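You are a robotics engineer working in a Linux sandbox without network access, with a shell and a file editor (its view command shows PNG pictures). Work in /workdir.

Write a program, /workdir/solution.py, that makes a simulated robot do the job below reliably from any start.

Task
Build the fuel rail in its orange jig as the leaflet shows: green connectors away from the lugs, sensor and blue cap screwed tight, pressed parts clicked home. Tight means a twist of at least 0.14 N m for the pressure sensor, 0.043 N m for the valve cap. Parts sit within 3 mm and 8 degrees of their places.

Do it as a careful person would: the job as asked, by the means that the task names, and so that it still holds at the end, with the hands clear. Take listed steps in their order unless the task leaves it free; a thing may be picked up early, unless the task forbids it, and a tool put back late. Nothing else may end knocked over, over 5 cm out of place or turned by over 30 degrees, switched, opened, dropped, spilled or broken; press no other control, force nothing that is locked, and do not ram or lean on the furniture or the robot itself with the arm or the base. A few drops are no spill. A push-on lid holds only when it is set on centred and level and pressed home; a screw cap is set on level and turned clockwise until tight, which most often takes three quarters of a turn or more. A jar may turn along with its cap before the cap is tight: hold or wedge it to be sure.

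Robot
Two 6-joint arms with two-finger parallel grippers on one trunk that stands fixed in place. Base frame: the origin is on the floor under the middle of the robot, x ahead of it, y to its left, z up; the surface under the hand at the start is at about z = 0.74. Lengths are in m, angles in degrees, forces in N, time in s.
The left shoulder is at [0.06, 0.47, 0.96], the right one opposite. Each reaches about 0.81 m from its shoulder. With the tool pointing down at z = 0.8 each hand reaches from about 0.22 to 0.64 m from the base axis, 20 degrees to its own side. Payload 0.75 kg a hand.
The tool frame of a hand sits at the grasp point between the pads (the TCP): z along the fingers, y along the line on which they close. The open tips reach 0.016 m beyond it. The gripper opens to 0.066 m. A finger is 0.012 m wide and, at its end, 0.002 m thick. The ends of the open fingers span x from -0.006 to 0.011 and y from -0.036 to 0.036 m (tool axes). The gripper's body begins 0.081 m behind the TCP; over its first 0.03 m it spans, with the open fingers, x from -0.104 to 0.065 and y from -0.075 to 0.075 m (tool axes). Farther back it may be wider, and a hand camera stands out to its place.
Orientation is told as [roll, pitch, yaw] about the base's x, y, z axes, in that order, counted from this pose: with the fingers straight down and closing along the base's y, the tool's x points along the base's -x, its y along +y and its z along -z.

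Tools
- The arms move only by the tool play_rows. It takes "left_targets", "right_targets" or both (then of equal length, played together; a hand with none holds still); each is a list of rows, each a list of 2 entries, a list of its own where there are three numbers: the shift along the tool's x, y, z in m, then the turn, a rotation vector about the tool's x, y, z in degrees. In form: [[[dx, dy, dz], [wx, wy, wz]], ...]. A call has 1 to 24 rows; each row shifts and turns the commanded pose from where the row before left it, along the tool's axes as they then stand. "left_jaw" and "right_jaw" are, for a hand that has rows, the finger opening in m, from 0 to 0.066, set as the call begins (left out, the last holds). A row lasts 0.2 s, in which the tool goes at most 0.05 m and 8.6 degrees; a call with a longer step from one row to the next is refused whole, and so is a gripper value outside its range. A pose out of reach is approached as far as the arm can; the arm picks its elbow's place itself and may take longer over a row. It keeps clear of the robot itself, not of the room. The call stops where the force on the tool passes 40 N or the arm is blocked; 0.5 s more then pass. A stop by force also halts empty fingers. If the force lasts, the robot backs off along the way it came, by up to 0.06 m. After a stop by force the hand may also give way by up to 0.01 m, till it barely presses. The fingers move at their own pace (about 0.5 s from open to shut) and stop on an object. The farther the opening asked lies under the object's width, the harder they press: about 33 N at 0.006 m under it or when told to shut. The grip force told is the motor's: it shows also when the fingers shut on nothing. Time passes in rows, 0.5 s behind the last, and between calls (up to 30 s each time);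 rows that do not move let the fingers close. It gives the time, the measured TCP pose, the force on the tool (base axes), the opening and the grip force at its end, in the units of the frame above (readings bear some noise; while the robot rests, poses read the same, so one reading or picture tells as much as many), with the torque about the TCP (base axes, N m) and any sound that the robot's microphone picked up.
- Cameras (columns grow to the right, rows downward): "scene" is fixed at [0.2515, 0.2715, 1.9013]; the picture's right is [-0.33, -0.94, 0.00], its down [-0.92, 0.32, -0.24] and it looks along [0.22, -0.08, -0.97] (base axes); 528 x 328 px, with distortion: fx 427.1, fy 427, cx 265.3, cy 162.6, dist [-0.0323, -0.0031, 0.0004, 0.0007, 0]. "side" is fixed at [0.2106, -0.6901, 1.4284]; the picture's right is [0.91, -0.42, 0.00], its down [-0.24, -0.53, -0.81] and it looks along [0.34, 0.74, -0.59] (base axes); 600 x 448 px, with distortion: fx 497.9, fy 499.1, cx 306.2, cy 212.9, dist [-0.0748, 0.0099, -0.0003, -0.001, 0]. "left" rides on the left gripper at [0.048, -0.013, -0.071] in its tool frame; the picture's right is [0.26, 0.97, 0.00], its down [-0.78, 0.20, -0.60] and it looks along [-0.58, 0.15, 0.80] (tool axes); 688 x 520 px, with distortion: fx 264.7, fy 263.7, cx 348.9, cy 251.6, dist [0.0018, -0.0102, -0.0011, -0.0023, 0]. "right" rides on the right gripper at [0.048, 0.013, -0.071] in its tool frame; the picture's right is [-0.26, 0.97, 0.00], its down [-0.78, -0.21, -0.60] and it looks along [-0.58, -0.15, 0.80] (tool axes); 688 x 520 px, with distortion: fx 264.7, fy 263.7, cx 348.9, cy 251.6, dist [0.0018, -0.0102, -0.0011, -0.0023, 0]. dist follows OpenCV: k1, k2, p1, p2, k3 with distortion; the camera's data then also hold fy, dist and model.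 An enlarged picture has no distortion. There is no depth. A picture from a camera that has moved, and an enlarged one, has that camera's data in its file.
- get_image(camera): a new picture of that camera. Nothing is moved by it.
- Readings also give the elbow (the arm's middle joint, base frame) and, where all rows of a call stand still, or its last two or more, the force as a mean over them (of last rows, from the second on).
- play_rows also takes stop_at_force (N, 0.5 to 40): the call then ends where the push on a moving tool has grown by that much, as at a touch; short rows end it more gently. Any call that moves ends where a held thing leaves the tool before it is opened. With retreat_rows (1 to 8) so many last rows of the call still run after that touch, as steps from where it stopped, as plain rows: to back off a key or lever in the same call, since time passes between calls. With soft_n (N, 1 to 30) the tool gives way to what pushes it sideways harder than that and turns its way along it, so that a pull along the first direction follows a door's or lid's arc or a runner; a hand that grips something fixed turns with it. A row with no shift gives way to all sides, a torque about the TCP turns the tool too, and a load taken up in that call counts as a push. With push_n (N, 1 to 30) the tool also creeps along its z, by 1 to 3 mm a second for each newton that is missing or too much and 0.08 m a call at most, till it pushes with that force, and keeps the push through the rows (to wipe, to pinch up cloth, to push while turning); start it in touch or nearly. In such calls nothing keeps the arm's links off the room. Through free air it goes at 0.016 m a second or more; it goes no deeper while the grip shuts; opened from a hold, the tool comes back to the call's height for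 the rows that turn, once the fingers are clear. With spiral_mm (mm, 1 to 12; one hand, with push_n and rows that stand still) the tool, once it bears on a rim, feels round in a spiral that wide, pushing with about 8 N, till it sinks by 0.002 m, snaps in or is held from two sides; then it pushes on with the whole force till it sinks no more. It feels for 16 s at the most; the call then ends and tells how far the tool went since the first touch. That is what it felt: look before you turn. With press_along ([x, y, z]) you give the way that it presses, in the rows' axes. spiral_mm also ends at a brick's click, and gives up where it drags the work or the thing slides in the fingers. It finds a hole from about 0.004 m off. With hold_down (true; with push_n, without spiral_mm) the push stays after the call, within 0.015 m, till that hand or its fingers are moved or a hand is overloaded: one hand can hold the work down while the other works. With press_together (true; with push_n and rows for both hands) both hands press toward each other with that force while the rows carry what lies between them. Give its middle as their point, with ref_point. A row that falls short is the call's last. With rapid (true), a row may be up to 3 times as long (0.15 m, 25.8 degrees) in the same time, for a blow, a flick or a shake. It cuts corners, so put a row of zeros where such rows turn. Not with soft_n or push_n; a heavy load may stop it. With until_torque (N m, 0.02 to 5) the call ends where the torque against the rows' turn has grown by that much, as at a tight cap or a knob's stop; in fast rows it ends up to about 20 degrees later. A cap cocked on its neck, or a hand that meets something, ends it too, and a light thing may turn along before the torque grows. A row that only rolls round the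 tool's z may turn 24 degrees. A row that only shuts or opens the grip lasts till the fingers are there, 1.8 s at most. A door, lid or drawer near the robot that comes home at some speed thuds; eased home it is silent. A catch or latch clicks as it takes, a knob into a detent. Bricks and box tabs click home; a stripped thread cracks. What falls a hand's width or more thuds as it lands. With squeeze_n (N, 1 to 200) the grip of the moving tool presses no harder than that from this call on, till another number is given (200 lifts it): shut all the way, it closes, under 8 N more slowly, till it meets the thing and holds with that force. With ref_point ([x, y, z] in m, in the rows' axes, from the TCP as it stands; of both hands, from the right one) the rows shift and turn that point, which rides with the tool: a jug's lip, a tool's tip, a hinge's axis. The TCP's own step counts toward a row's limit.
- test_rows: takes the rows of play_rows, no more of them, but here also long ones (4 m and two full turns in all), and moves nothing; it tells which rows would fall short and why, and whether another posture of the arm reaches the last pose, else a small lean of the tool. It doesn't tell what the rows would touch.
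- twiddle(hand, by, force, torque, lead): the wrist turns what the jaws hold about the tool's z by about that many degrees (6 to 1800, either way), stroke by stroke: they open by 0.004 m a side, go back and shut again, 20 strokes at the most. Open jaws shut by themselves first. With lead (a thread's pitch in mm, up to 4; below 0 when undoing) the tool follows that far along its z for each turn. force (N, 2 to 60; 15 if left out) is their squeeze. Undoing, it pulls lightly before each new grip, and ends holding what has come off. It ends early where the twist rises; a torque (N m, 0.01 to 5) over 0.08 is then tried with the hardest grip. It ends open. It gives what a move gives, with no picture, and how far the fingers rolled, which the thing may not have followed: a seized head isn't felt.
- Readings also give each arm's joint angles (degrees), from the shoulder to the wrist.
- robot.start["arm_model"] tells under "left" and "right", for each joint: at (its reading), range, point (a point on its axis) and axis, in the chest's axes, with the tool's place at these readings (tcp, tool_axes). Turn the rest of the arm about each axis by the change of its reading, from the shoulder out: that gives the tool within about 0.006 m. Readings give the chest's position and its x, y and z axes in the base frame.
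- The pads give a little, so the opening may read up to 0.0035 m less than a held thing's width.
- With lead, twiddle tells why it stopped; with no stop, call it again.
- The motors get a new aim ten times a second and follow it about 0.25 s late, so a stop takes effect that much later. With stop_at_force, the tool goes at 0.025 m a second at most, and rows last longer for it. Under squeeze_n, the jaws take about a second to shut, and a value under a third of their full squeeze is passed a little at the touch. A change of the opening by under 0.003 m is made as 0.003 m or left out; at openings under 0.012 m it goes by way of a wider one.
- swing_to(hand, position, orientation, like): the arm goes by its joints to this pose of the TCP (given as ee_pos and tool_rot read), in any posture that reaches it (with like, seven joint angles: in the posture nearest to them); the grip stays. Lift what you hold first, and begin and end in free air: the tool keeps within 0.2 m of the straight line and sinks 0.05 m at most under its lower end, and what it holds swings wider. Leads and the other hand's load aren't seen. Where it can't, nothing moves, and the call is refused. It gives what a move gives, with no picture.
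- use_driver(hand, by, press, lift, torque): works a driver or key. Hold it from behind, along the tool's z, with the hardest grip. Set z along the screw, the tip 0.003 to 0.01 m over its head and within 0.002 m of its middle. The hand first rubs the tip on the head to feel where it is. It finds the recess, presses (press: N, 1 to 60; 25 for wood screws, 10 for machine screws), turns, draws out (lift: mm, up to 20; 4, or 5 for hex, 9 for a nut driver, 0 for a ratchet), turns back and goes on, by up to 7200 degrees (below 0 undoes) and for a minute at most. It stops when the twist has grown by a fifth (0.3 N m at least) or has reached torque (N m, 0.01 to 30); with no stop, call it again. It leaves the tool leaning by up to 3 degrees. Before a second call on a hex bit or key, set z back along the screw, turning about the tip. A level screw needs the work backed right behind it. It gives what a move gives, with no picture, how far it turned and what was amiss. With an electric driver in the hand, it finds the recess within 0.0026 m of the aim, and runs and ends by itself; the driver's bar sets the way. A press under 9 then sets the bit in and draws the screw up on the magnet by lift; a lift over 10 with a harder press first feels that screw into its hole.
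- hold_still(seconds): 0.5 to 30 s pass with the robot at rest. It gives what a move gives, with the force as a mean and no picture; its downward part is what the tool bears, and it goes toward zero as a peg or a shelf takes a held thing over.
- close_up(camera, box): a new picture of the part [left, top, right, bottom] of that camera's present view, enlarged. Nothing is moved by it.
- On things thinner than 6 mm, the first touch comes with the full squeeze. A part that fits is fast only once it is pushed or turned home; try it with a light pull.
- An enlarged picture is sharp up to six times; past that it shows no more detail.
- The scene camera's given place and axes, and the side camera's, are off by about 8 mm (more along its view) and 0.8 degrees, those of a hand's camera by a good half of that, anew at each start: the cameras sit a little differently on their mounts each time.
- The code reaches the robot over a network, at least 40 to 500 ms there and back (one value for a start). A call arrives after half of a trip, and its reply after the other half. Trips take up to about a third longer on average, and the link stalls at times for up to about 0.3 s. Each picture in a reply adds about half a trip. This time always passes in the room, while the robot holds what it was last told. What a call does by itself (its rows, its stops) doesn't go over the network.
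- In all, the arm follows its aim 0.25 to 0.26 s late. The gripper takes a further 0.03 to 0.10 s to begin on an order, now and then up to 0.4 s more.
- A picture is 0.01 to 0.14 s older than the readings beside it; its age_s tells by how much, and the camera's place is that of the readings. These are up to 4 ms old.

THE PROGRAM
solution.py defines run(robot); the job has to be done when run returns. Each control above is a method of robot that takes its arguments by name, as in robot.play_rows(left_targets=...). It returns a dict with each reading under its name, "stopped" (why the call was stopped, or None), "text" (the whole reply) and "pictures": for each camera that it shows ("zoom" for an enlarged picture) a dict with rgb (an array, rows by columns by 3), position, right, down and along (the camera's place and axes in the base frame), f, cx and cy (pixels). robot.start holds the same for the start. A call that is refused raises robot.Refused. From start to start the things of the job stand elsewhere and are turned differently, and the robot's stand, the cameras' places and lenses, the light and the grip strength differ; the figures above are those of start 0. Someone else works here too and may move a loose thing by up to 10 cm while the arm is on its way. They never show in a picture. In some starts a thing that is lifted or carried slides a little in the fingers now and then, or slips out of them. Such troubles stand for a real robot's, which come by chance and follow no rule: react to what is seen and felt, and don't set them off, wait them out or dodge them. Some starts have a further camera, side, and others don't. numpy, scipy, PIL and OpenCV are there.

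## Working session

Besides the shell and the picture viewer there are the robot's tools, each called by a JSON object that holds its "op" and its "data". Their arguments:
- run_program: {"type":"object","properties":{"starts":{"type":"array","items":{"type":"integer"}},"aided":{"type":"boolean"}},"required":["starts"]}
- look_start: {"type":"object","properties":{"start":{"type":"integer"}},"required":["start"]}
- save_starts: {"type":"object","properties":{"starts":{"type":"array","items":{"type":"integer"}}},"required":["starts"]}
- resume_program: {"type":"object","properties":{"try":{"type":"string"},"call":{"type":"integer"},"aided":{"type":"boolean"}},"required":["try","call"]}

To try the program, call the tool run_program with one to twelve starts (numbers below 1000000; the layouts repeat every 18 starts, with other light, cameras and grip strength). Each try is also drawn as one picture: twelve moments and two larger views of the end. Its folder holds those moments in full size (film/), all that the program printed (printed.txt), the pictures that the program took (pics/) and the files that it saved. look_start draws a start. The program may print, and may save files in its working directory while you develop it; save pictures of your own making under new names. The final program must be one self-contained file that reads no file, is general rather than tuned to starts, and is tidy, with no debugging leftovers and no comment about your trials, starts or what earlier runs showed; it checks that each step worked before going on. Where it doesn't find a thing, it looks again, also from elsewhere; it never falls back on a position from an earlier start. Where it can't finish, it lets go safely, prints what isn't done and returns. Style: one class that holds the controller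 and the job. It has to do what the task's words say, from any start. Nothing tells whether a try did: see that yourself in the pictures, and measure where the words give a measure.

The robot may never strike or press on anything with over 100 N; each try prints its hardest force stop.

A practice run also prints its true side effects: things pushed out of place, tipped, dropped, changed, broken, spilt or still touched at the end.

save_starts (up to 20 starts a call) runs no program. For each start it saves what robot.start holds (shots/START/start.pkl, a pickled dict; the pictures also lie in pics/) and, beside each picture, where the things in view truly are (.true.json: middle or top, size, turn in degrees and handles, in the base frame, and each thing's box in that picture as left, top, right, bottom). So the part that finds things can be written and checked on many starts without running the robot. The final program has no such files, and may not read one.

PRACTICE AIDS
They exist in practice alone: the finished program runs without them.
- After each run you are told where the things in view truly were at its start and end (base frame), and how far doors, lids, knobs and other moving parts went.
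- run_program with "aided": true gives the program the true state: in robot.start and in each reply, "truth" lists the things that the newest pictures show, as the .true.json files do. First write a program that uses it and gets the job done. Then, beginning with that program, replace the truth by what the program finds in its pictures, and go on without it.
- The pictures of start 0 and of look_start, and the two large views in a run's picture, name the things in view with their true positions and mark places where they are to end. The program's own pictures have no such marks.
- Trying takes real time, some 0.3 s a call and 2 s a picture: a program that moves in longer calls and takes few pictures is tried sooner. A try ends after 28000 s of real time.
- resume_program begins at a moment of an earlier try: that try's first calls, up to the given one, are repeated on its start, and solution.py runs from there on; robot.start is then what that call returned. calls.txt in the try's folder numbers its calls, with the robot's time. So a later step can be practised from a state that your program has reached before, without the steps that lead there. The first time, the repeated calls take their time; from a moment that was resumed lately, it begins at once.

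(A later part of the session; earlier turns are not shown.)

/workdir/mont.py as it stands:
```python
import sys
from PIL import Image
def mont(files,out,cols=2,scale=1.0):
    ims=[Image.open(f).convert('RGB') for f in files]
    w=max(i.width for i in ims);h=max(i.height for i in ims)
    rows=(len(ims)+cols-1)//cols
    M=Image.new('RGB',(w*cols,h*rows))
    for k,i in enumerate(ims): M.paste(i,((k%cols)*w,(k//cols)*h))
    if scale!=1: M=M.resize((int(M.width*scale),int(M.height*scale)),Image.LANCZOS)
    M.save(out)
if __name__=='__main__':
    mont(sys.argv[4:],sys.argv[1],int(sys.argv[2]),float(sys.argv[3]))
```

{"op": "resume_program", "data": {"try": "052_start27", "call": 463}}

```text
start 27: the program ran to its end; ended at 1185 s after 99 calls; force stops 0; side effects: none; picture: runs/054_start27/film.png
truly, at the start (base frame, m): fuel rail middle [0.628, 0.07, 0.769], turned -100.0 degrees; cushion ring middle [0.374, 0.533, 0.745], turned -67.0 degrees; nozzle cap middle [0.329, 0.337, 0.749], turned -116.0 degrees; cushion ring middle [0.758, 0.55, 0.745], turned -1.0 degrees; nozzle cap middle [0.305, 0.3, 0.749], turned 164.0 degrees; cushion ring middle [0.68, 0.597, 0.745], turned -180.0 degrees; nozzle cap middle [0.326, 0.412, 0.749], turned 170.0 degrees; cushion ring middle [0.34, 0.16, 0.745], turned 161.0 degrees; nozzle cap middle [0.413, 0.34, 0.749], turned 99.0 degrees; fuel injector middle [0.683, 0.338, 0.748], turned -60.0 degrees; fuel injector middle [0.488, 0.155, 0.756], turned 73.0 degrees; fuel injector middle [0.713, 0.477, 0.748], turned -40.0 degrees; fuel injector middle [0.296, 0.46, 0.748], turned 165.0 degrees; pressure sensor middle [0.522, -0.029, 0.76], turned 95.0 degrees; pulse damper middle [0.603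, -0.147, 0.756], turned -161.0 degrees; mounting bush middle [0.708, -0.196, 0.749], turned 57.0 degrees
truly, at the end (base frame, m): fuel rail middle [0.519, 0.1, 0.795], turned -90.0 degrees; cushion ring middle [0.374, 0.533, 0.745], turned -67.0 degrees; nozzle cap middle [0.329, 0.337, 0.749], turned -116.0 degrees; cushion ring middle [0.758, 0.55, 0.745], turned -1.0 degrees; nozzle cap middle [0.305, 0.3, 0.749], turned 164.0 degrees; cushion ring middle [0.68, 0.597, 0.745], turned -180.0 degrees; nozzle cap middle [0.326, 0.412, 0.749], turned 170.0 degrees; cushion ring middle [0.34, 0.16, 0.745], turned 161.0 degrees; nozzle cap middle [0.413, 0.34, 0.749], turned 99.0 degrees; fuel injector middle [0.683, 0.338, 0.748], turned -60.0 degrees; fuel injector middle [0.4, 0.074, 0.748], turned 69.0 degrees; fuel injector middle [0.713, 0.477, 0.748], turned -40.0 degrees; fuel injector middle [0.296, 0.46, 0.748], turned 165.0 degrees; pressure sensor middle [0.505, 0.1, 0.808], turned 165.0 degrees; pulse damper middle [0.505, 0.007, 0.801], turned -34.0 degrees; mounting bush middle [0.531, 0.007, 0.779], turned 101.0 degrees
```

```bash
cd /workdir && cut -c1-220 runs/054_start27/log.txt | head -70; python3 mont.py tmp/m.png 3 0.7 runs/054_start27/b_*.png
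```

```text
#463 t=0 cpu=1 STEP bush [93. 26.]
#463 t=0 cpu=10   cant [-0.4  0.   0.9] 26.0
#463 t=0 cpu=11 SHOVE bush [285.5 208.9   8.3] room inf
#466 t=1005 cpu=18   follow bush f0466_43.jpg merit 0.73 [ 1.5  1.1 -0.1] [0.9 1.2 1.1]
#472 t=1017 cpu=18 LOST bush
#472 t=1017 cpu=18 survey [318.3  204.05   0.  ] 73.76017805117361
#478 t=1022 cpu=18 views 4
#478 t=1022 cpu=19 surveyed; missing [] rss 234 121
#478 t=1022 cpu=19 shoved (array([309., 216.,   9.]), 'room 7.8')
#478 t=1022 cpu=19 SHOVE bush [309. 216.   9.] room 7.8
#481 t=1035 cpu=24   follow bush f0481_44.jpg merit 0.76 [-0.2 -0.9  0.6] [-0.4 -2.5  1.1]
#487 t=1047 cpu=24 LOST bush
#487 t=1047 cpu=24 survey [337.32 198.34   0.  ] 73.76017805117361
#493 t=1052 cpu=25 views 4
#493 t=1052 cpu=25 surveyed; missing [] rss 234 120
#493 t=1052 cpu=26 shoved (array([319.8, 221.2,   8.4]), 'room 5.8')
#493 t=1052 cpu=26 take bush [319.8 221.2   8.4] tilt 92
#495 t=1056 cpu=26   follow bush f0495_45.jpg merit 0.69 [-0.8  0.2  1. ] [ 1.5  1.4 -0.2]
#498 t=1062 cpu=26   close_on right w 17.8 end 0 lean -45 open 16.5 [-0.8 -1.3] q [ 11.  70.  42.  53.  42. -80.]
#501 t=1075 cpu=32   follow bush f0501_46.jpg merit 0.73 [0.9 0.9 1.3] [ 2.9 -2.5  0.3]
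#505 t=1082 cpu=32 put down True [  77.6 -220.7    9.2]
#505 t=1082 cpu=33 take bush [  77.6 -220.7    9.2] tilt 90
#507 t=1086 cpu=34   follow bush f0507_47.jpg merit 0.76 [-2.3 -0.8  0.6] [-0.   0.  -0.8]
#510 t=1091 cpu=34   close_on right w 9.8 end 1 lean -90 open 8.6 [-0.7 -0.2] q [ 66.  54.  62.  -0.  66. -72.]
#511 t=1093 cpu=34 meeting cost 8.1 fitting 6.5
#516 t=1108 cpu=34   follow bush f0516_48.jpg merit 0.83 [-1.2 -0.8 -0. ] [0.5 0.8 0.4]
#519 t=1112 cpu=34   close_on left w 17.8 end 0 lean 10 open 16.5 [1.1 0.5] q [ 50.  36.  83.  40.  43. 123.]
#521 t=1116 cpu=34 handed [True, False] [16.5, 18.5]
#524 t=1125 cpu=35   follow bush f0524_49.jpg merit 0.84 [ 0.6 -0.4 -0.2] [-0.  -0.6  0.1]
#524 t=1125 cpu=35   follow rail f0524_50.jpg merit 0.78 [-0.9 -0.3  0.2] [ 0.   0.1 -0.1]
#533 t=1137 cpu=35   push left at [-0.4 -0.2  4.4] 3:1.3 3:0.4 5:0.2 no click [0.5 0.4 2.1] open 16.5 q [42. 60. 44.  9. 55. 67.]
#534 t=1137 cpu=35 snap 0 [85.9 27.9 49.9]
#536 t=1138 cpu=35 snap 1 [86.7 29.  50.2]
#539 t=1141 cpu=35 snap 2 [92.1 33.5 56.1]
#544 t=1156 cpu=35   look_at bush right covered [0.31 0.08] -> 0.00
#545 t=1156 cpu=35   follow rail f0545_51.jpg merit 0.77 [-0.1  0.3  0.1] [-0. -0.  0.]
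#545 t=1156 cpu=35   follow bush f0545_52.jpg merit 0.82 [ 0.1 -0.1  0.7] [ 0.1 -0.1  0.2]
#545 t=1156 cpu=35   inspect 0.82 [ 0.2 -0.1  0.9] lean 0.1 spin 117.6
   #559 play_rows: heard: snap
#560 t=1183 cpu=36   push left at [-0.9  0.5  0.7] 3:0.7 5:0.7 7:0.4 9:0.0 12:-0.2 15:-0.1 18:-0.3 21:-1.1 CLICK [-0.8  0.7 -0.6] open 65.7 q [ 42.  55.  55.  21.  51. 117.]
#562 t=1185 cpu=36   follow rail f0562_53.jpg merit 0.82 [-0.4  0.3 -0. ] [-0.  -0.1 -0.1]
#562 t=1185 cpu=36   follow bush f0562_54.jpg merit 0.83 [-0.1 -0.2 -0.5] [-0.6 -0.3  5. ]
#562 t=1185 cpu=36   inspect 0.83 [ 0.1 -0.4  0.4] lean 0.6 spin 122.6
#562 t=1185 cpu=36 checkpoint bush DONE
```

View /workdir/tmp/m.png

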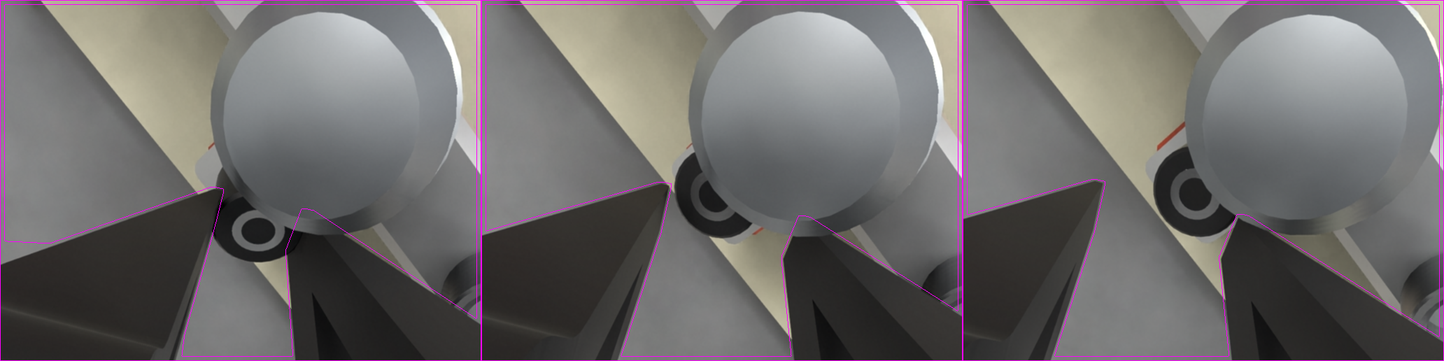

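```bash
cd /workdir && ls && wc -l src/*.py && ls runs | tail -20 && cat build.py && cat dev/full.py
```

```text
build.py
dev
mont.py
pics
runs
shots
solution.py
src
src_bak1
src_bak2
src_bak3
src_bak4
src_bak5
start0
tmp
   177 src/a_base.py
   333 src/b_shapes.py
   290 src/c_vision.py
   450 src/d_control.py
    62 src/e_setup.py
   236 src/f_find.py
   254 src/g_handle.py
   425 src/h_fit.py
  2227 total
047_start24
047_start25
047_start26
047_start29
047_start31
048_start29
049_start19
050_start29
051_start19
052_start27
052_start32
052_start33
052_start34
052_start35
052_start36
052_start37
052_start44
052_start47
053_start34
054_start27
import glob,sys
text=''.join(open(f).read() for f in sorted(glob.glob('/workdir/src/*.py')))
open('/workdir/dev/job.py','w').write(text)
if len(sys.argv)>1:
    extra=''.join(open(f).read() for f in sys.argv[1:] if f!='-')
    open('/workdir/solution.py','w').write(text+extra)


def trial(robot):
    X(robot).run()
```

```bash
cd /workdir && cat src/d_control.py
```

```text
# ---------------------------------------------------------------- controller and job

PICTURE = np.array([688.0, 520.0])
MAP_CORNER, MAP_SIZE = np.array([-1000, -700]), (1500, 2000)
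ARM_DOUBT = np.r_[60, 60, 8, np.array([0.5, 0.5, 4, 2, 1, 1, 4, 3, 4]) * DEG, 0.5, 0.4, 0.7, np.array([0.3] * 3) * DEG]
POSE_NOISE = scatter(0.3, 0.08)
SAG = np.array([0, 0.225, 0.13, 1.0, 0.6, 1.0]) * DEG
FRICTION = np.array([0.15, 0.7, 0.33, 0.25, 0.25, 0.25]) * DEG
OPEN = 66.0
WEIGHTS = {'rail': 4.0}
SQUEEZES = {'ring': 1.5}
PUSHES = {'rail': 9, 'valve cap': 7, 'sensor': 7, 'ring': 7, 'nozzle cap': 7}
PITCHES = {'valve cap': 1.2, 'sensor': 1.5}
KEYED, LYING, LAID = ('rail', 'injector'), ('injector', 'sensor', 'bush'), ('rail', 'ring', 'nozzle cap')
HANDING, SETTING = 2.5, 3.5
RIM = 1.3
SLIP_TWIST, SENSOR_TWIST = 0.06, 0.26
HEXAGON_HEIGHT, HEXAGON_OPENING = 17.0, 36.0
BUSH_HEAD = (9.3, 19.0)
COUNTS = {'injector': 4, 'ring': 4, 'nozzle cap': 4, 'bush': 2}
LIKELY, SURE, PLAIN = 0.45, 0.55, 0.62


def leaflet():
    """The steps in their order: what goes where, how far it has to go in, and the drawing and pose of its host."""
    def step(kind, host, x, y, entry, seat):
        return Record(kind=kind, host=host, seat=host[1] @ shift(x, y, seat), depth=entry - seat,
                      cant=None, part=None, done=False)

    rail = DRAWINGS['rail'], RAIL_SEAT
    injectors = [step('injector', rail, x, 0, 32, 21) for x in CUPS]
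    nozzles = [(DRAWINGS['injector'], injector.seat) for injector in injectors]
    return [step('rail', (FIXTURE, np.eye(4)), 0, 0, 39, 26), step('inlet cap', rail, 179, 0, 58, 43),
            step('damper', rail, 93, 0, 28, 17.5), step('valve cap', rail, -93, 0, 36, 28.4),
            step('sensor', rail, 0, 0, 28, 19.6), *[step('bush', rail, x, LUG_HOLE, 10, 2.8) for x in (-93, 93)], *injectors,
            *[step('ring', nozzle, 0, 0, 78.3, 55) for nozzle in nozzles],
            *[step('nozzle cap', nozzle, 0, 0, 78.3, 65) for nozzle in nozzles]]


class FuelRailJob:
    """Calibrates both arms on the jig, finds the parts and builds them in, in the leaflet's order."""

    def __init__(self, robot):
        self.robot, self.reading = robot, robot.start
        self.rng = np.random.default_rng(0)
        self.base = shift(z=-TABLE_HEIGHT)
        self.fixed, self.barred = [], np.zeros(MAP_SIZE, np.uint8)
        self.parts = [Record(kind=kind, drawing=shape, weight=WEIGHTS.get(kind, 0.2), pose=None)
                      for kind, shape in DRAWINGS.items() for _ in range(COUNTS.get(kind, 1))]
        self.steps, self.maps, self.clicked, self.rail_heading = leaflet(), {}, False, None
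        self.arms = [self.new_arm(name, side) for name, side in SIDES.items()]

    # ------------------------------------------------------------ readings and calibration

    def new_arm(self, name, side):
        shoulder = shift(*np.round(np.array(self.reading['chest position']) * 1000) + [60, -470 * side, 0])
        arm = Record(name=name, side=side, shoulder=shoulder, errors=np.zeros(18), doubt=np.diag(ARM_DOUBT ** 2),
                     sightings=[], bias=np.zeros((2, 6)), grey=np.full(3, 128.0), held=None, jaw=OPEN, pinned=False,
                     setbacks=[])
        self.read(arm)
        arm.command = arm.told
        arm.camera = arm.told_camera = inverse(shoulder @ links(side, arm.q)[-1]) @ \
            self.camera_pose(self.reading['pictures'][name])
        return arm

    @staticmethod
    def camera_pose(picture):
        axes = Rotation.from_matrix(np.c_[picture['right'], picture['down'], picture['along']]).as_matrix()
        return frame(axes, np.array(picture['position']) * 1000)

    def read(self, arm):
        """Takes the newest readings; the tool's pose is told more finely than the joints, so both are used."""
        name = arm.name
        rotation = Rotation.from_euler('xyz', self.reading[name + '_tool_rot'], degrees=True).as_matrix()
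        arm.told = frame(rotation @ FINGERS_DOWN, np.array(self.reading[name + '_ee_pos']) * 1000)
        q = np.delete(self.reading[name + '_joint angles'], 2) * DEG
        frames = arm.shoulder @ links(arm.side, q)
        weights = np.repeat([0.0075, 1], 3)
        slopes = adjoint(frame(frames[-1, :3, :3].T, 0)) @ jacobian(arm.side, frames, frames[-1, :3, 3])
        arm.q = q + np.linalg.lstsq(np.vstack([slopes * weights[:, None], np.eye(6)]),
                                    np.r_[difference(frames[-1], arm.told) * weights, np.zeros(6)], rcond=None)[0]
        arm.opening = self.reading[name + '_grip_width'] * 1000

    def call(self, control, **arguments):
        self.reading = getattr(self.robot, control)(**arguments)
        self.clicked |= any(line.startswith('heard') and ('snap' in line or 'click' in line)
                            for line in self.reading['text'].splitlines())
        for arm in self.arms:
            self.read(arm)
        return self.reading

    def frames(self, arm, q):
        """The true frames of the joints and the tool at these joint readings."""
        frames = self.base @ arm.shoulder @ nudge(arm.errors[:6]) @ links(arm.side, q + arm.errors[6:12])
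        frames[-1] = frames[-1] @ nudge(arm.errors[12:])
        return frames

    def pose(self, arm, q=None):
        return self.frames(arm, arm.q if q is None else q)[-1]

    def shoulder(self, arm):
        return self.frames(arm, arm.q)[0, :3, 3]

    def joints(self, arm, poses):
        """The joint readings that truly bring the tool to these poses, and whether the arm can take them."""
        root = self.base @ arm.shoulder @ nudge(arm.errors[:6])
        q, reached = joints_for(arm.side, inverse(root) @ poses @ inverse(nudge(arm.errors[12:])))
        q = q - arm.errors[6:12]
        return q, reached & ((q > JOINT_LIMITS[0]) & (q < JOINT_LIMITS[1])).all(-1)

    def camera_slopes(self, arm, q):
        """The camera's pose, and how it changes with each of the arm's errors."""
        frames = self.frames(arm, q)
        camera = frames[-1] @ arm.camera
        slopes = np.c_[adjoint(inverse(camera) @ self.base @ arm.shoulder @ nudge(arm.errors[:6])),
                       adjoint(frame(camera[:3, :3].T, 0)) @ jacobian(arm.side, frames, camera[:3, 3]),
                       adjoint(inverse(arm.camera))]
        return camera, slopes

    def calibrate(self, arm, rounds):
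        """Fits the arm's errors to all its sightings of the jig, trusting those less that stand out."""
        for _ in range(rounds):
            normal, pull = np.diag(ARM_DOUBT ** -2.0), -arm.errors / ARM_DOUBT ** 2
            for sighting in arm.sightings:
                camera, slopes = self.camera_slopes(arm, sighting.q)
                miss = difference(camera, sighting.camera)
                weight = sighting.weight / (1 + (rounds == 1) * miss @ sighting.weight @ miss / 30)
                normal += slopes.T @ weight @ slopes
                pull += slopes.T @ weight @ miss
            arm.doubt = np.linalg.inv(normal)
            arm.errors = arm.errors + arm.doubt @ pull

    # ------------------------------------------------------------ pictures

    def picture(self, arm, points=None, zoom=1.0, middle=PICTURE / 2):
        """A view from the arm's camera, enlarged round a pixel, or round points of the world as far as they fit."""
        if points is not None:
            in_camera = carried(inverse(self.pose(arm) @ arm.camera), np.reshape(points, (-1, 3)))
            pixels = project(self.lenses[arm.name], in_camera)
            middle = (pixels.min(0) + pixels.max(0)) / 2
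            zoom = np.clip((PICTURE / (np.ptp(pixels, axis=0) + 1)).min(), 1, zoom)
        corner = np.clip(middle - PICTURE / zoom / 2, 0, PICTURE - PICTURE / zoom)
        box = np.r_[corner, corner + PICTURE / zoom].round().tolist()
        return self.view_of(arm, self.robot.close_up(camera=arm.name, box=box)['pictures']['zoom'])

    def view_of(self, arm, shot):
        tool = inverse(arm.shoulder) @ self.camera_pose(shot) @ inverse(arm.told_camera)
        view = Record(arm=arm, q=joints_for(arm.side, tool)[0], opening=arm.opening, focal=shot['f'],
                      centre=np.array([shot['cx'], shot['cy']]), masked=np.ones(shot['rgb'].shape[:2], np.uint8))
        view.pose = self.pose(arm, view.q) @ arm.camera
        view.masked[4:-4, 4:-4] = 0
        for side in (1, -1):
            for k in range(len(FINGER) - 1):
                corners = carried(inverse(arm.camera), finger_corners(side, arm.opening, FINGER[k:k + 2]))
                fill(view.masked, project(view, corners), 1)
        view.masked = cv2.dilate(view.masked, np.ones((7, 7), np.uint8))
        pixels = np.argwhere(view.masked[::12, ::12] == 0) * 12
        spots = on_level(view, pixels[:, ::-1], 0.0)
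        on_table = (self.heights(spots, 20) == 0) & self.on_bench(spots)
        if on_table.sum() > 150:
            arm.grey = np.median(shot['rgb'][tuple(pixels[on_table].T)], axis=0) + 1.0
        view.tones = tones_of(shot['rgb'], arm.grey)
        return view

    def on_bench(self, points, margin=0.0):
        x, y, _ = np.moveaxis(carried(inverse(self.base), points), -1, 0)
        return (x > 200 + margin) & (x < 820 - margin) & (abs(y) < 690 - margin)

    def find_camera(self, arm):
        """Finds where the camera sits on its hand from the fingers' edges at three openings."""
        shots = []
        for opening in (OPEN, 45.0, 24.0):
            self.grip(arm, opening)
            view = self.picture(arm, carried(self.pose(arm), (0, 0, 5)), 2.2)
            view.masked[4:-4, 4:-4] = 0
            shots.append((view, fingertip_drawing(arm.opening)))
        doubt, best = scatter(3.5, 0.5), None
        to_camera = adjoint(inverse(arm.told_camera))
        for view, fingers in shots[:2] * 2:
            view.pose = arm.told_camera
            at_middle = adjoint(shift(*-fingers.middle) @ arm.told_camera)
            pose = search(view, fingers, np.eye(4), at_middle @ doubt @ at_middle.T, self.rng)
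            fits = []
            for other, drawn in shots:
                other.pose = arm.told_camera
                at_middle = adjoint(shift(*-drawn.middle) @ arm.told_camera)
                fits.append(refine([other], drawn, pose, at_middle @ scatter(3.5, 0.3) @ at_middle.T,
                                   (5, 3, 2, 1.5, 1.2), expected=np.eye(4)))
            score = np.mean([fit.score for fit in fits])
            if best is None or score > best.score:
                evidence = sum(fit.evidence for fit in fits) + to_camera.T @ np.linalg.inv(doubt) @ to_camera * 1e-3
                step = np.linalg.solve(evidence, sum(fit.evidence @ difference(pose, fit.pose) for fit in fits))
                best = Record(score=score, pose=pose @ nudge(step))
            if best.score > 0.7:
                break
        arm.camera = inverse(best.pose) @ arm.told_camera
        return best.score

    def sight_jig(self, view, doubt=None):
        """Looks for the jig in a view; where it is found, the view's pose and the arm's calibration are mended."""
        arm = view.arm
        view.pose, slopes = self.camera_slopes(arm, view.q)
        to_middle = adjoint(shift(*-FIXTURE.middle) @ view.pose)
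        if doubt is None:
            doubt = to_middle @ (slopes @ arm.doubt @ slopes.T + 4 * POSE_NOISE) @ to_middle.T
        blockers = self.blockers()
        for attempt in range(3):
            start = np.eye(4)
            if attempt or np.trace(doubt[:3, :3]) > 3:
                start = search(view, FIXTURE, start, doubt * (1 + attempt), self.rng, blockers)
            fit = refine([view], FIXTURE, start, doubt * 9, (2, 1.5, 1, 1, 0.8), blockers, np.eye(4))
            if fit.count < 60:
                break
            if fit.score > 0.66:
                view.pose = inverse(fit.pose) @ view.pose
                to_camera = adjoint(view.pose)
                doubt = np.linalg.inv(to_camera.T @ fit.evidence @ to_camera + np.linalg.inv(scatter(50, 10)))
                arm.sightings.append(Record(q=view.q, camera=view.pose, weight=np.linalg.inv(doubt + POSE_NOISE)))
                self.calibrate(arm, 3 if len(arm.sightings) < 5 else 1)
                return True
        return False

    # ------------------------------------------------------------ room to move

    def blockers(self, but=None):
        return [(part.drawing, part.pose) for part in self.parts if part is not but and part.pose is not None]

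    def heights(self, points, margin, but=None):
        """The height of the highest thing within a margin of each point."""
        things = self.fixed + self.blockers(but)
        state = b''.join(pose.round(1).tobytes() for _, pose in things)
        if state not in self.maps:
            heights = self.barred.copy()
            hulls = [carried(pose, hull) for shape, pose in things for hull in shape.hulls]
            for hull in sorted(hulls, key=lambda corners: corners[:, 2].max()):
                fill(heights, hull[:, :2] - MAP_CORNER, int(np.clip(hull[:, 2].max().round(), 0, 255)))
            self.maps = dict(list(self.maps.items())[-1:] + [(state, {0: heights})])
        maps = self.maps[state]
        if margin not in maps:
            maps[margin] = cv2.dilate(maps[0], disc(margin) if margin < 8 else square(2 * margin + 1))
        cells = np.clip((points[..., :2] - MAP_CORNER).round().astype(int), 0, np.array(MAP_SIZE[::-1]) - 1)
        return maps[margin][cells[..., 1], cells[..., 0]]

    def headroom(self, poses, points, margin, but=None, floor=0):
        """How high the lowest of some points that ride with the tool stays over what lies under it."""
        spots = points @ np.swapaxes(poses[..., :3, :3], -1, -2) + poses[..., None, :3, 3]
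        heights = self.heights(spots, margin, but)
        return (spots[..., 2] - np.where(heights == 255, 330, np.maximum(heights, floor, dtype=float))).min(-1)

    @contextmanager
    def as_built(self, steps):
        """For the while, the parts of these steps count as standing in their seats."""
        fixed, self.fixed = self.fixed, self.fixed + [(DRAWINGS[step.kind], step.seat) for step in steps]
        yield
        self.fixed = fixed

    def riders(self, arm):
        """Points on the hand and on what it holds."""
        points = [fingers(max(arm.jaw, arm.opening))[::3], HAND_SKIN[::2]]
        if arm.held:
            points.append(carried(arm.held.in_hand, arm.held.drawing.skin))
        return np.vstack(points)

    # ------------------------------------------------------------ motion

    def yielding(self, arm, q, force, point):
        """How far the joints give under a force at a point of the tool frame."""
        frames = self.frames(arm, q)
        return jacobian(arm.side, frames, carried(frames[-1], point))[:3].T @ force / JOINT_STIFFNESS

    def lag(self, arm, q, way):
        """How far the joints stay off their aim after moving one way (1, -1) or while they rest (0)."""
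        sag = SAG * weight_torques(arm.side, q)
        if arm.held:
            sag = sag + self.yielding(arm, q, (0, 0, -arm.held.weight), arm.held.in_hand[:3, 3])
        return sag - way * (FRICTION + [0, 0.3, 0, 0, 0, 0] * abs(sag)) + arm.bias[0] + way * arm.bias[1]

    def send(self, arm, aims, **options):
        """Plays joint aims as rows; tells whether they ran through."""
        poses, last = [], arm.command
        for aim in aims:
            pose = arm.shoulder @ links(arm.side, aim)[-1]
            step = difference(last, pose)
            count = int(max(np.linalg.norm(step[:3]) / 49, np.linalg.norm(step[3:]) / (8.5 * DEG))) + 1
            poses += [last @ nudge(step * (k + 1) / count) for k in range(count)]
            last = pose
        for batch in np.array_split(poses, (len(poses) + 23) // 24):
            steps = [difference(a, b) for a, b in zip([arm.command, *batch], batch)]
            rows = [[(step[:3] / 1000).tolist(), (step[3:] / DEG).tolist()] for step in steps]
            reply = self.call('play_rows', **{arm.name + '_targets': rows, arm.name + '_jaw': arm.jaw / 1000},
                              **options)
            arm.command = batch[-1]
            if reply['stopped'] or np.linalg.norm(arm.command[:3, 3] - arm.told[:3, 3]) > 45:
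                arm.command = arm.told
                self.anchor(arm)
                return False
        return True

    def anchor(self, arm):
        """Orders the arm to where it is: this takes off any push, and makes its commanded pose known anew."""
        aim = arm.q - self.lag(arm, arm.q, 0)
        pose = arm.shoulder @ links(arm.side, aim)[-1]
        angles = Rotation.from_matrix(pose[:3, :3] @ FINGERS_DOWN).as_euler('xyz', degrees=True)
        with suppress(self.robot.Refused):
            self.call('swing_to', hand=arm.name, position=(pose[:3, 3] / 1000).tolist(), orientation=angles.tolist(),
                      like=np.insert(aim / DEG, 2, 0).tolist())
            arm.command = pose

    def overloaded(self, arm, q):
        return arm.held is not None and shoulder_load(q, arm.held.weight) > SHOULDER_LIFTS + 0.2

    def spared(self, arm, path):
        """Far out, the shoulder holds a heavy load but can't raise it: there the elbow has to make the height."""
        eased = [arm.q]
        for q in path:
            if q[1] < eased[-1][1] and self.overloaded(arm, eased[-1]):
                wanted, held = self.frames(arm, q), np.r_[q[0], eased[-1][1], q[2:]]
                for _ in range(4):
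                    elbow, wrist = self.frames(arm, held)[[2, 4], :3, 3]
                    held[2] += (wrist[2] - wanted[4, 2, 3]) / np.linalg.norm((wrist - elbow)[:2])
                    held[2] = max(held[2], JOINT_LIMITS[0, 2] + 8 * DEG)
                q = self.joints(arm, shift(*(self.frames(arm, held)[4, :3, 3] - wanted[4, :3, 3])) @ wanted[-1])[0]
                q[1] = held[1]
            eased.append(q)
        return eased[1:]

    def aims(self, arm, path, push=0.0):
        """Aims that lead each joint along a path by its friction, and press the fingertips down; the last way too."""
        aims, way = [], np.zeros(6)
        for last, q in zip([arm.q, *path], path):
            way = np.clip(way + (q - last) / (0.03 * DEG), -1, 1)
            aims.append(q - self.lag(arm, q, way) + self.yielding(arm, q, (0, 0, -push), (PAD_X, 0, TIP)))
        return aims, way

    def drive(self, arm, path, exact=False):
        """Takes the joints along a path, and leaves them where they don't creep."""
        if exact:
            self.anchor(arm)
        path = self.spared(arm, path)
        (aims, way), last = self.aims(arm, path), path[-1]
        moved = abs(last - arm.q) > 0.25 * DEG
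        arrived = self.send(arm, aims + aims[-1:] * (2 if exact else 1) + [last - self.lag(arm, last, 0)])
        if arrived and exact:
            miss = np.clip(arm.q - last, -0.4 * DEG, 0.4 * DEG) * moved
            arm.bias += 0.1 * np.array([miss, miss * way])
        return arrived

    def straight(self, arm, start, goal, step):
        """The joint path along a straight line of the tool."""
        way = difference(start, goal)
        count = int(max(np.linalg.norm(way[:3]) / step, np.linalg.norm(way[3:]) / (min(step / 4, 7) * DEG))) + 1
        return list(self.joints(arm, np.array([start @ nudge(way * (k + 1) / count) for k in range(count)]))[0])

    def move(self, arm, goal, step=20.0, exact=False):
        return self.drive(arm, self.straight(arm, self.pose(arm), goal, step), exact)

    def crossing(self, arm, start, goal, count):
        """The joint path from one pose to another; the rail is kept level on it, by turning about the wrist."""
        path = np.linspace(*self.joints(arm, np.array([start, goal]))[0], count + 1)
        if not arm.held or arm.held.kind != 'rail':
            return list(path)
        wrists, in_hand = self.pose(arm, path) @ shift(z=-HAND), arm.held.in_hand[:3, :3]
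        angles = Rotation.from_matrix(wrists[:, :3, :3] @ in_hand).as_euler('ZYX')
        angles[:, 1:] = np.linspace(angles[0, 1:], angles[-1, 1:], count + 1)
        wrists[:, :3, :3] = Rotation.from_euler('ZYX', angles).as_matrix() @ in_hand.T
        return list(self.joints(arm, wrists @ shift(z=HAND))[0])

    def route(self, arm, goal):
        """The joint path up, across as low as is safe, and down to a pose, and how much headroom it lacks."""
        start, riders = self.pose(arm), self.riders(arm)
        level, lack = min(start[2, 3], goal[2, 3]), 0.0
        pace, floor = (0.6, 0) if arm.held and arm.held.kind == 'rail' else (1.0, 25)
        for _ in range(8):
            level += np.clip(lack + 2, 8, 60) * (lack > 0)
            tops = [shift(z=max(level - pose[2, 3], 0)) @ pose for pose in (start, goal)]
            probes = self.pose(arm, np.array(self.spared(arm, self.crossing(arm, *tops, 20))))
            steps = np.array([difference(u, v) for u, v in zip(probes, probes[1:])])
            length = np.linalg.norm(steps[:, :3], axis=1).sum()
            lack = min(22, 8 + length / 8) - self.headroom(probes, riders, 20, floor=floor * (length > 150)).min()
            if lack <= 0:
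                break
        turning, rise = np.linalg.norm(steps[:, 3:], axis=1).sum(), arm.q[1] - self.joints(arm, goal)[0][1]
        count = int(max(length / 42, turning / (7.8 * DEG), rise / (4.5 * DEG)) / pace) + 1
        path = self.straight(arm, start, tops[0], 35 * pace) if tops[0][2, 3] > start[2, 3] else []
        path += self.crossing(arm, *tops, count)[1:]
        if tops[1][2, 3] > goal[2, 3]:
            path += self.straight(arm, tops[1], goal, 30 * pace)
        before = path[-2] if len(path) > 1 else arm.q
        return path[:-1] + [0.75 * path[-1] + 0.25 * before, path[-1]], lack

    def tucked(self, arm, shoulder):
        """The path to a pose with the shoulder at this angle and under little load, in which the rail lies level."""
        count, part = 60000, arm.held
        waist, elbow, yaw, roll = self.rng.uniform((20, 40, -180, -14), (80, 115, 180, 14), (count, 4)).T * DEG
        wrists = self.pose(arm, np.c_[waist, np.full(count, shoulder), elbow, np.zeros((count, 3))]) @ shift(z=-HAND)
        poses = turn('z', yaw) @ turn('x', roll) @ inverse(part.in_hand)
        poses[:, :3, 3] = wrists[:, :3, 3] + HAND * poses[:, :3, 2]
        q, usable = self.joints(arm, poses)
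        loads = shoulder_load(q, part.weight) - SHOULDER_LIFTS
        usable &= (loads < 0.2) & (poses[:, 2, 3] > 40) & (poses[:, 2, 3] < 180)
        for end in (-190, 190):
            usable &= self.on_bench((poses @ part.in_hand @ shift(x=end))[:, :3, 3], -20)
        costs = 6 * np.maximum(loads + 0.5, 0) + abs(roll) + abs(q - arm.q) @ (1, 0, 0, 0.3, 0, 0.5) + strain(q) / 2
        rows = np.flatnonzero(usable)[np.argsort(costs[usable])[:3000]]
        rows = rows[self.headroom(poses[rows], self.riders(arm)[::2], 20) > 12]
        routes = (self.route(arm, pose) for pose in poses[np.r_[rows[:20], rows[20::20]][:60]])
        return next((path for path, lack in routes if lack < 8 and np.max(path, axis=0)[4] < JOINT_LIMITS[1, 4]), None)

    def relieve(self, arm):
        """Swings the rail away from the back of the bench, draws it in under the forearm, and so raises the shoulder."""
        self.drive(arm, self.route(arm, self.pose(arm, np.r_[max(arm.q[0], 56 * DEG), arm.q[1:]]))[0])
        for shoulder in (arm.q[1], 28 * DEG):
            path = None if self.slipped(arm) else self.tucked(arm, shoulder)
            if path is None or not self.drive(arm, path):
                return

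    def travel(self, arm, goal, exact=False, alone=True):
        """Goes to a pose after the other arm has made room; a stop by the joints' friction is tried again."""
        if alone:
            self.park(self.other(arm))
        for _ in range(4):
            if self.overloaded(arm, arm.q) and self.joints(arm, goal)[0][1] < arm.q[1] - 1.5 * DEG:
                self.relieve(arm)
                arm.pinned = self.overloaded(arm, arm.q)
            elif self.drive(arm, self.route(arm, goal)[0], exact):
                return not self.slipped(arm)
            if self.slipped(arm):
                break
        return False

    def grip(self, arm, opening, **options):
        arm.jaw = opening
        still = [[[0, 0, 0], [0, 0, 0]]]
        self.call('play_rows', **{arm.name + '_targets': still, arm.name + '_jaw': opening / 1000}, **options)

    def park(self, arm):
        pose = self.base @ frame(FINGERS_DOWN, (250, -600 * arm.side, TABLE_HEIGHT + 270))
        if np.linalg.norm(self.pose(arm)[:3, 3] - pose[:3, 3]) > 40:
            self.travel(arm, pose, alone=False)

    def other(self, arm):
        return self.arms[arm is self.arms[0]]

    def facing(self, arm, point, distance, turns, aside=-0.12):
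        """Tool poses, turned as given, from which the camera sees a point just past the fingertips."""
        poses = np.array(turns)
        poses[..., :3, 3] = point - poses[..., :3, :3] @ (arm.camera[:3, 3] + distance * unit(np.array([aside, 0, 1])))
        return poses
```

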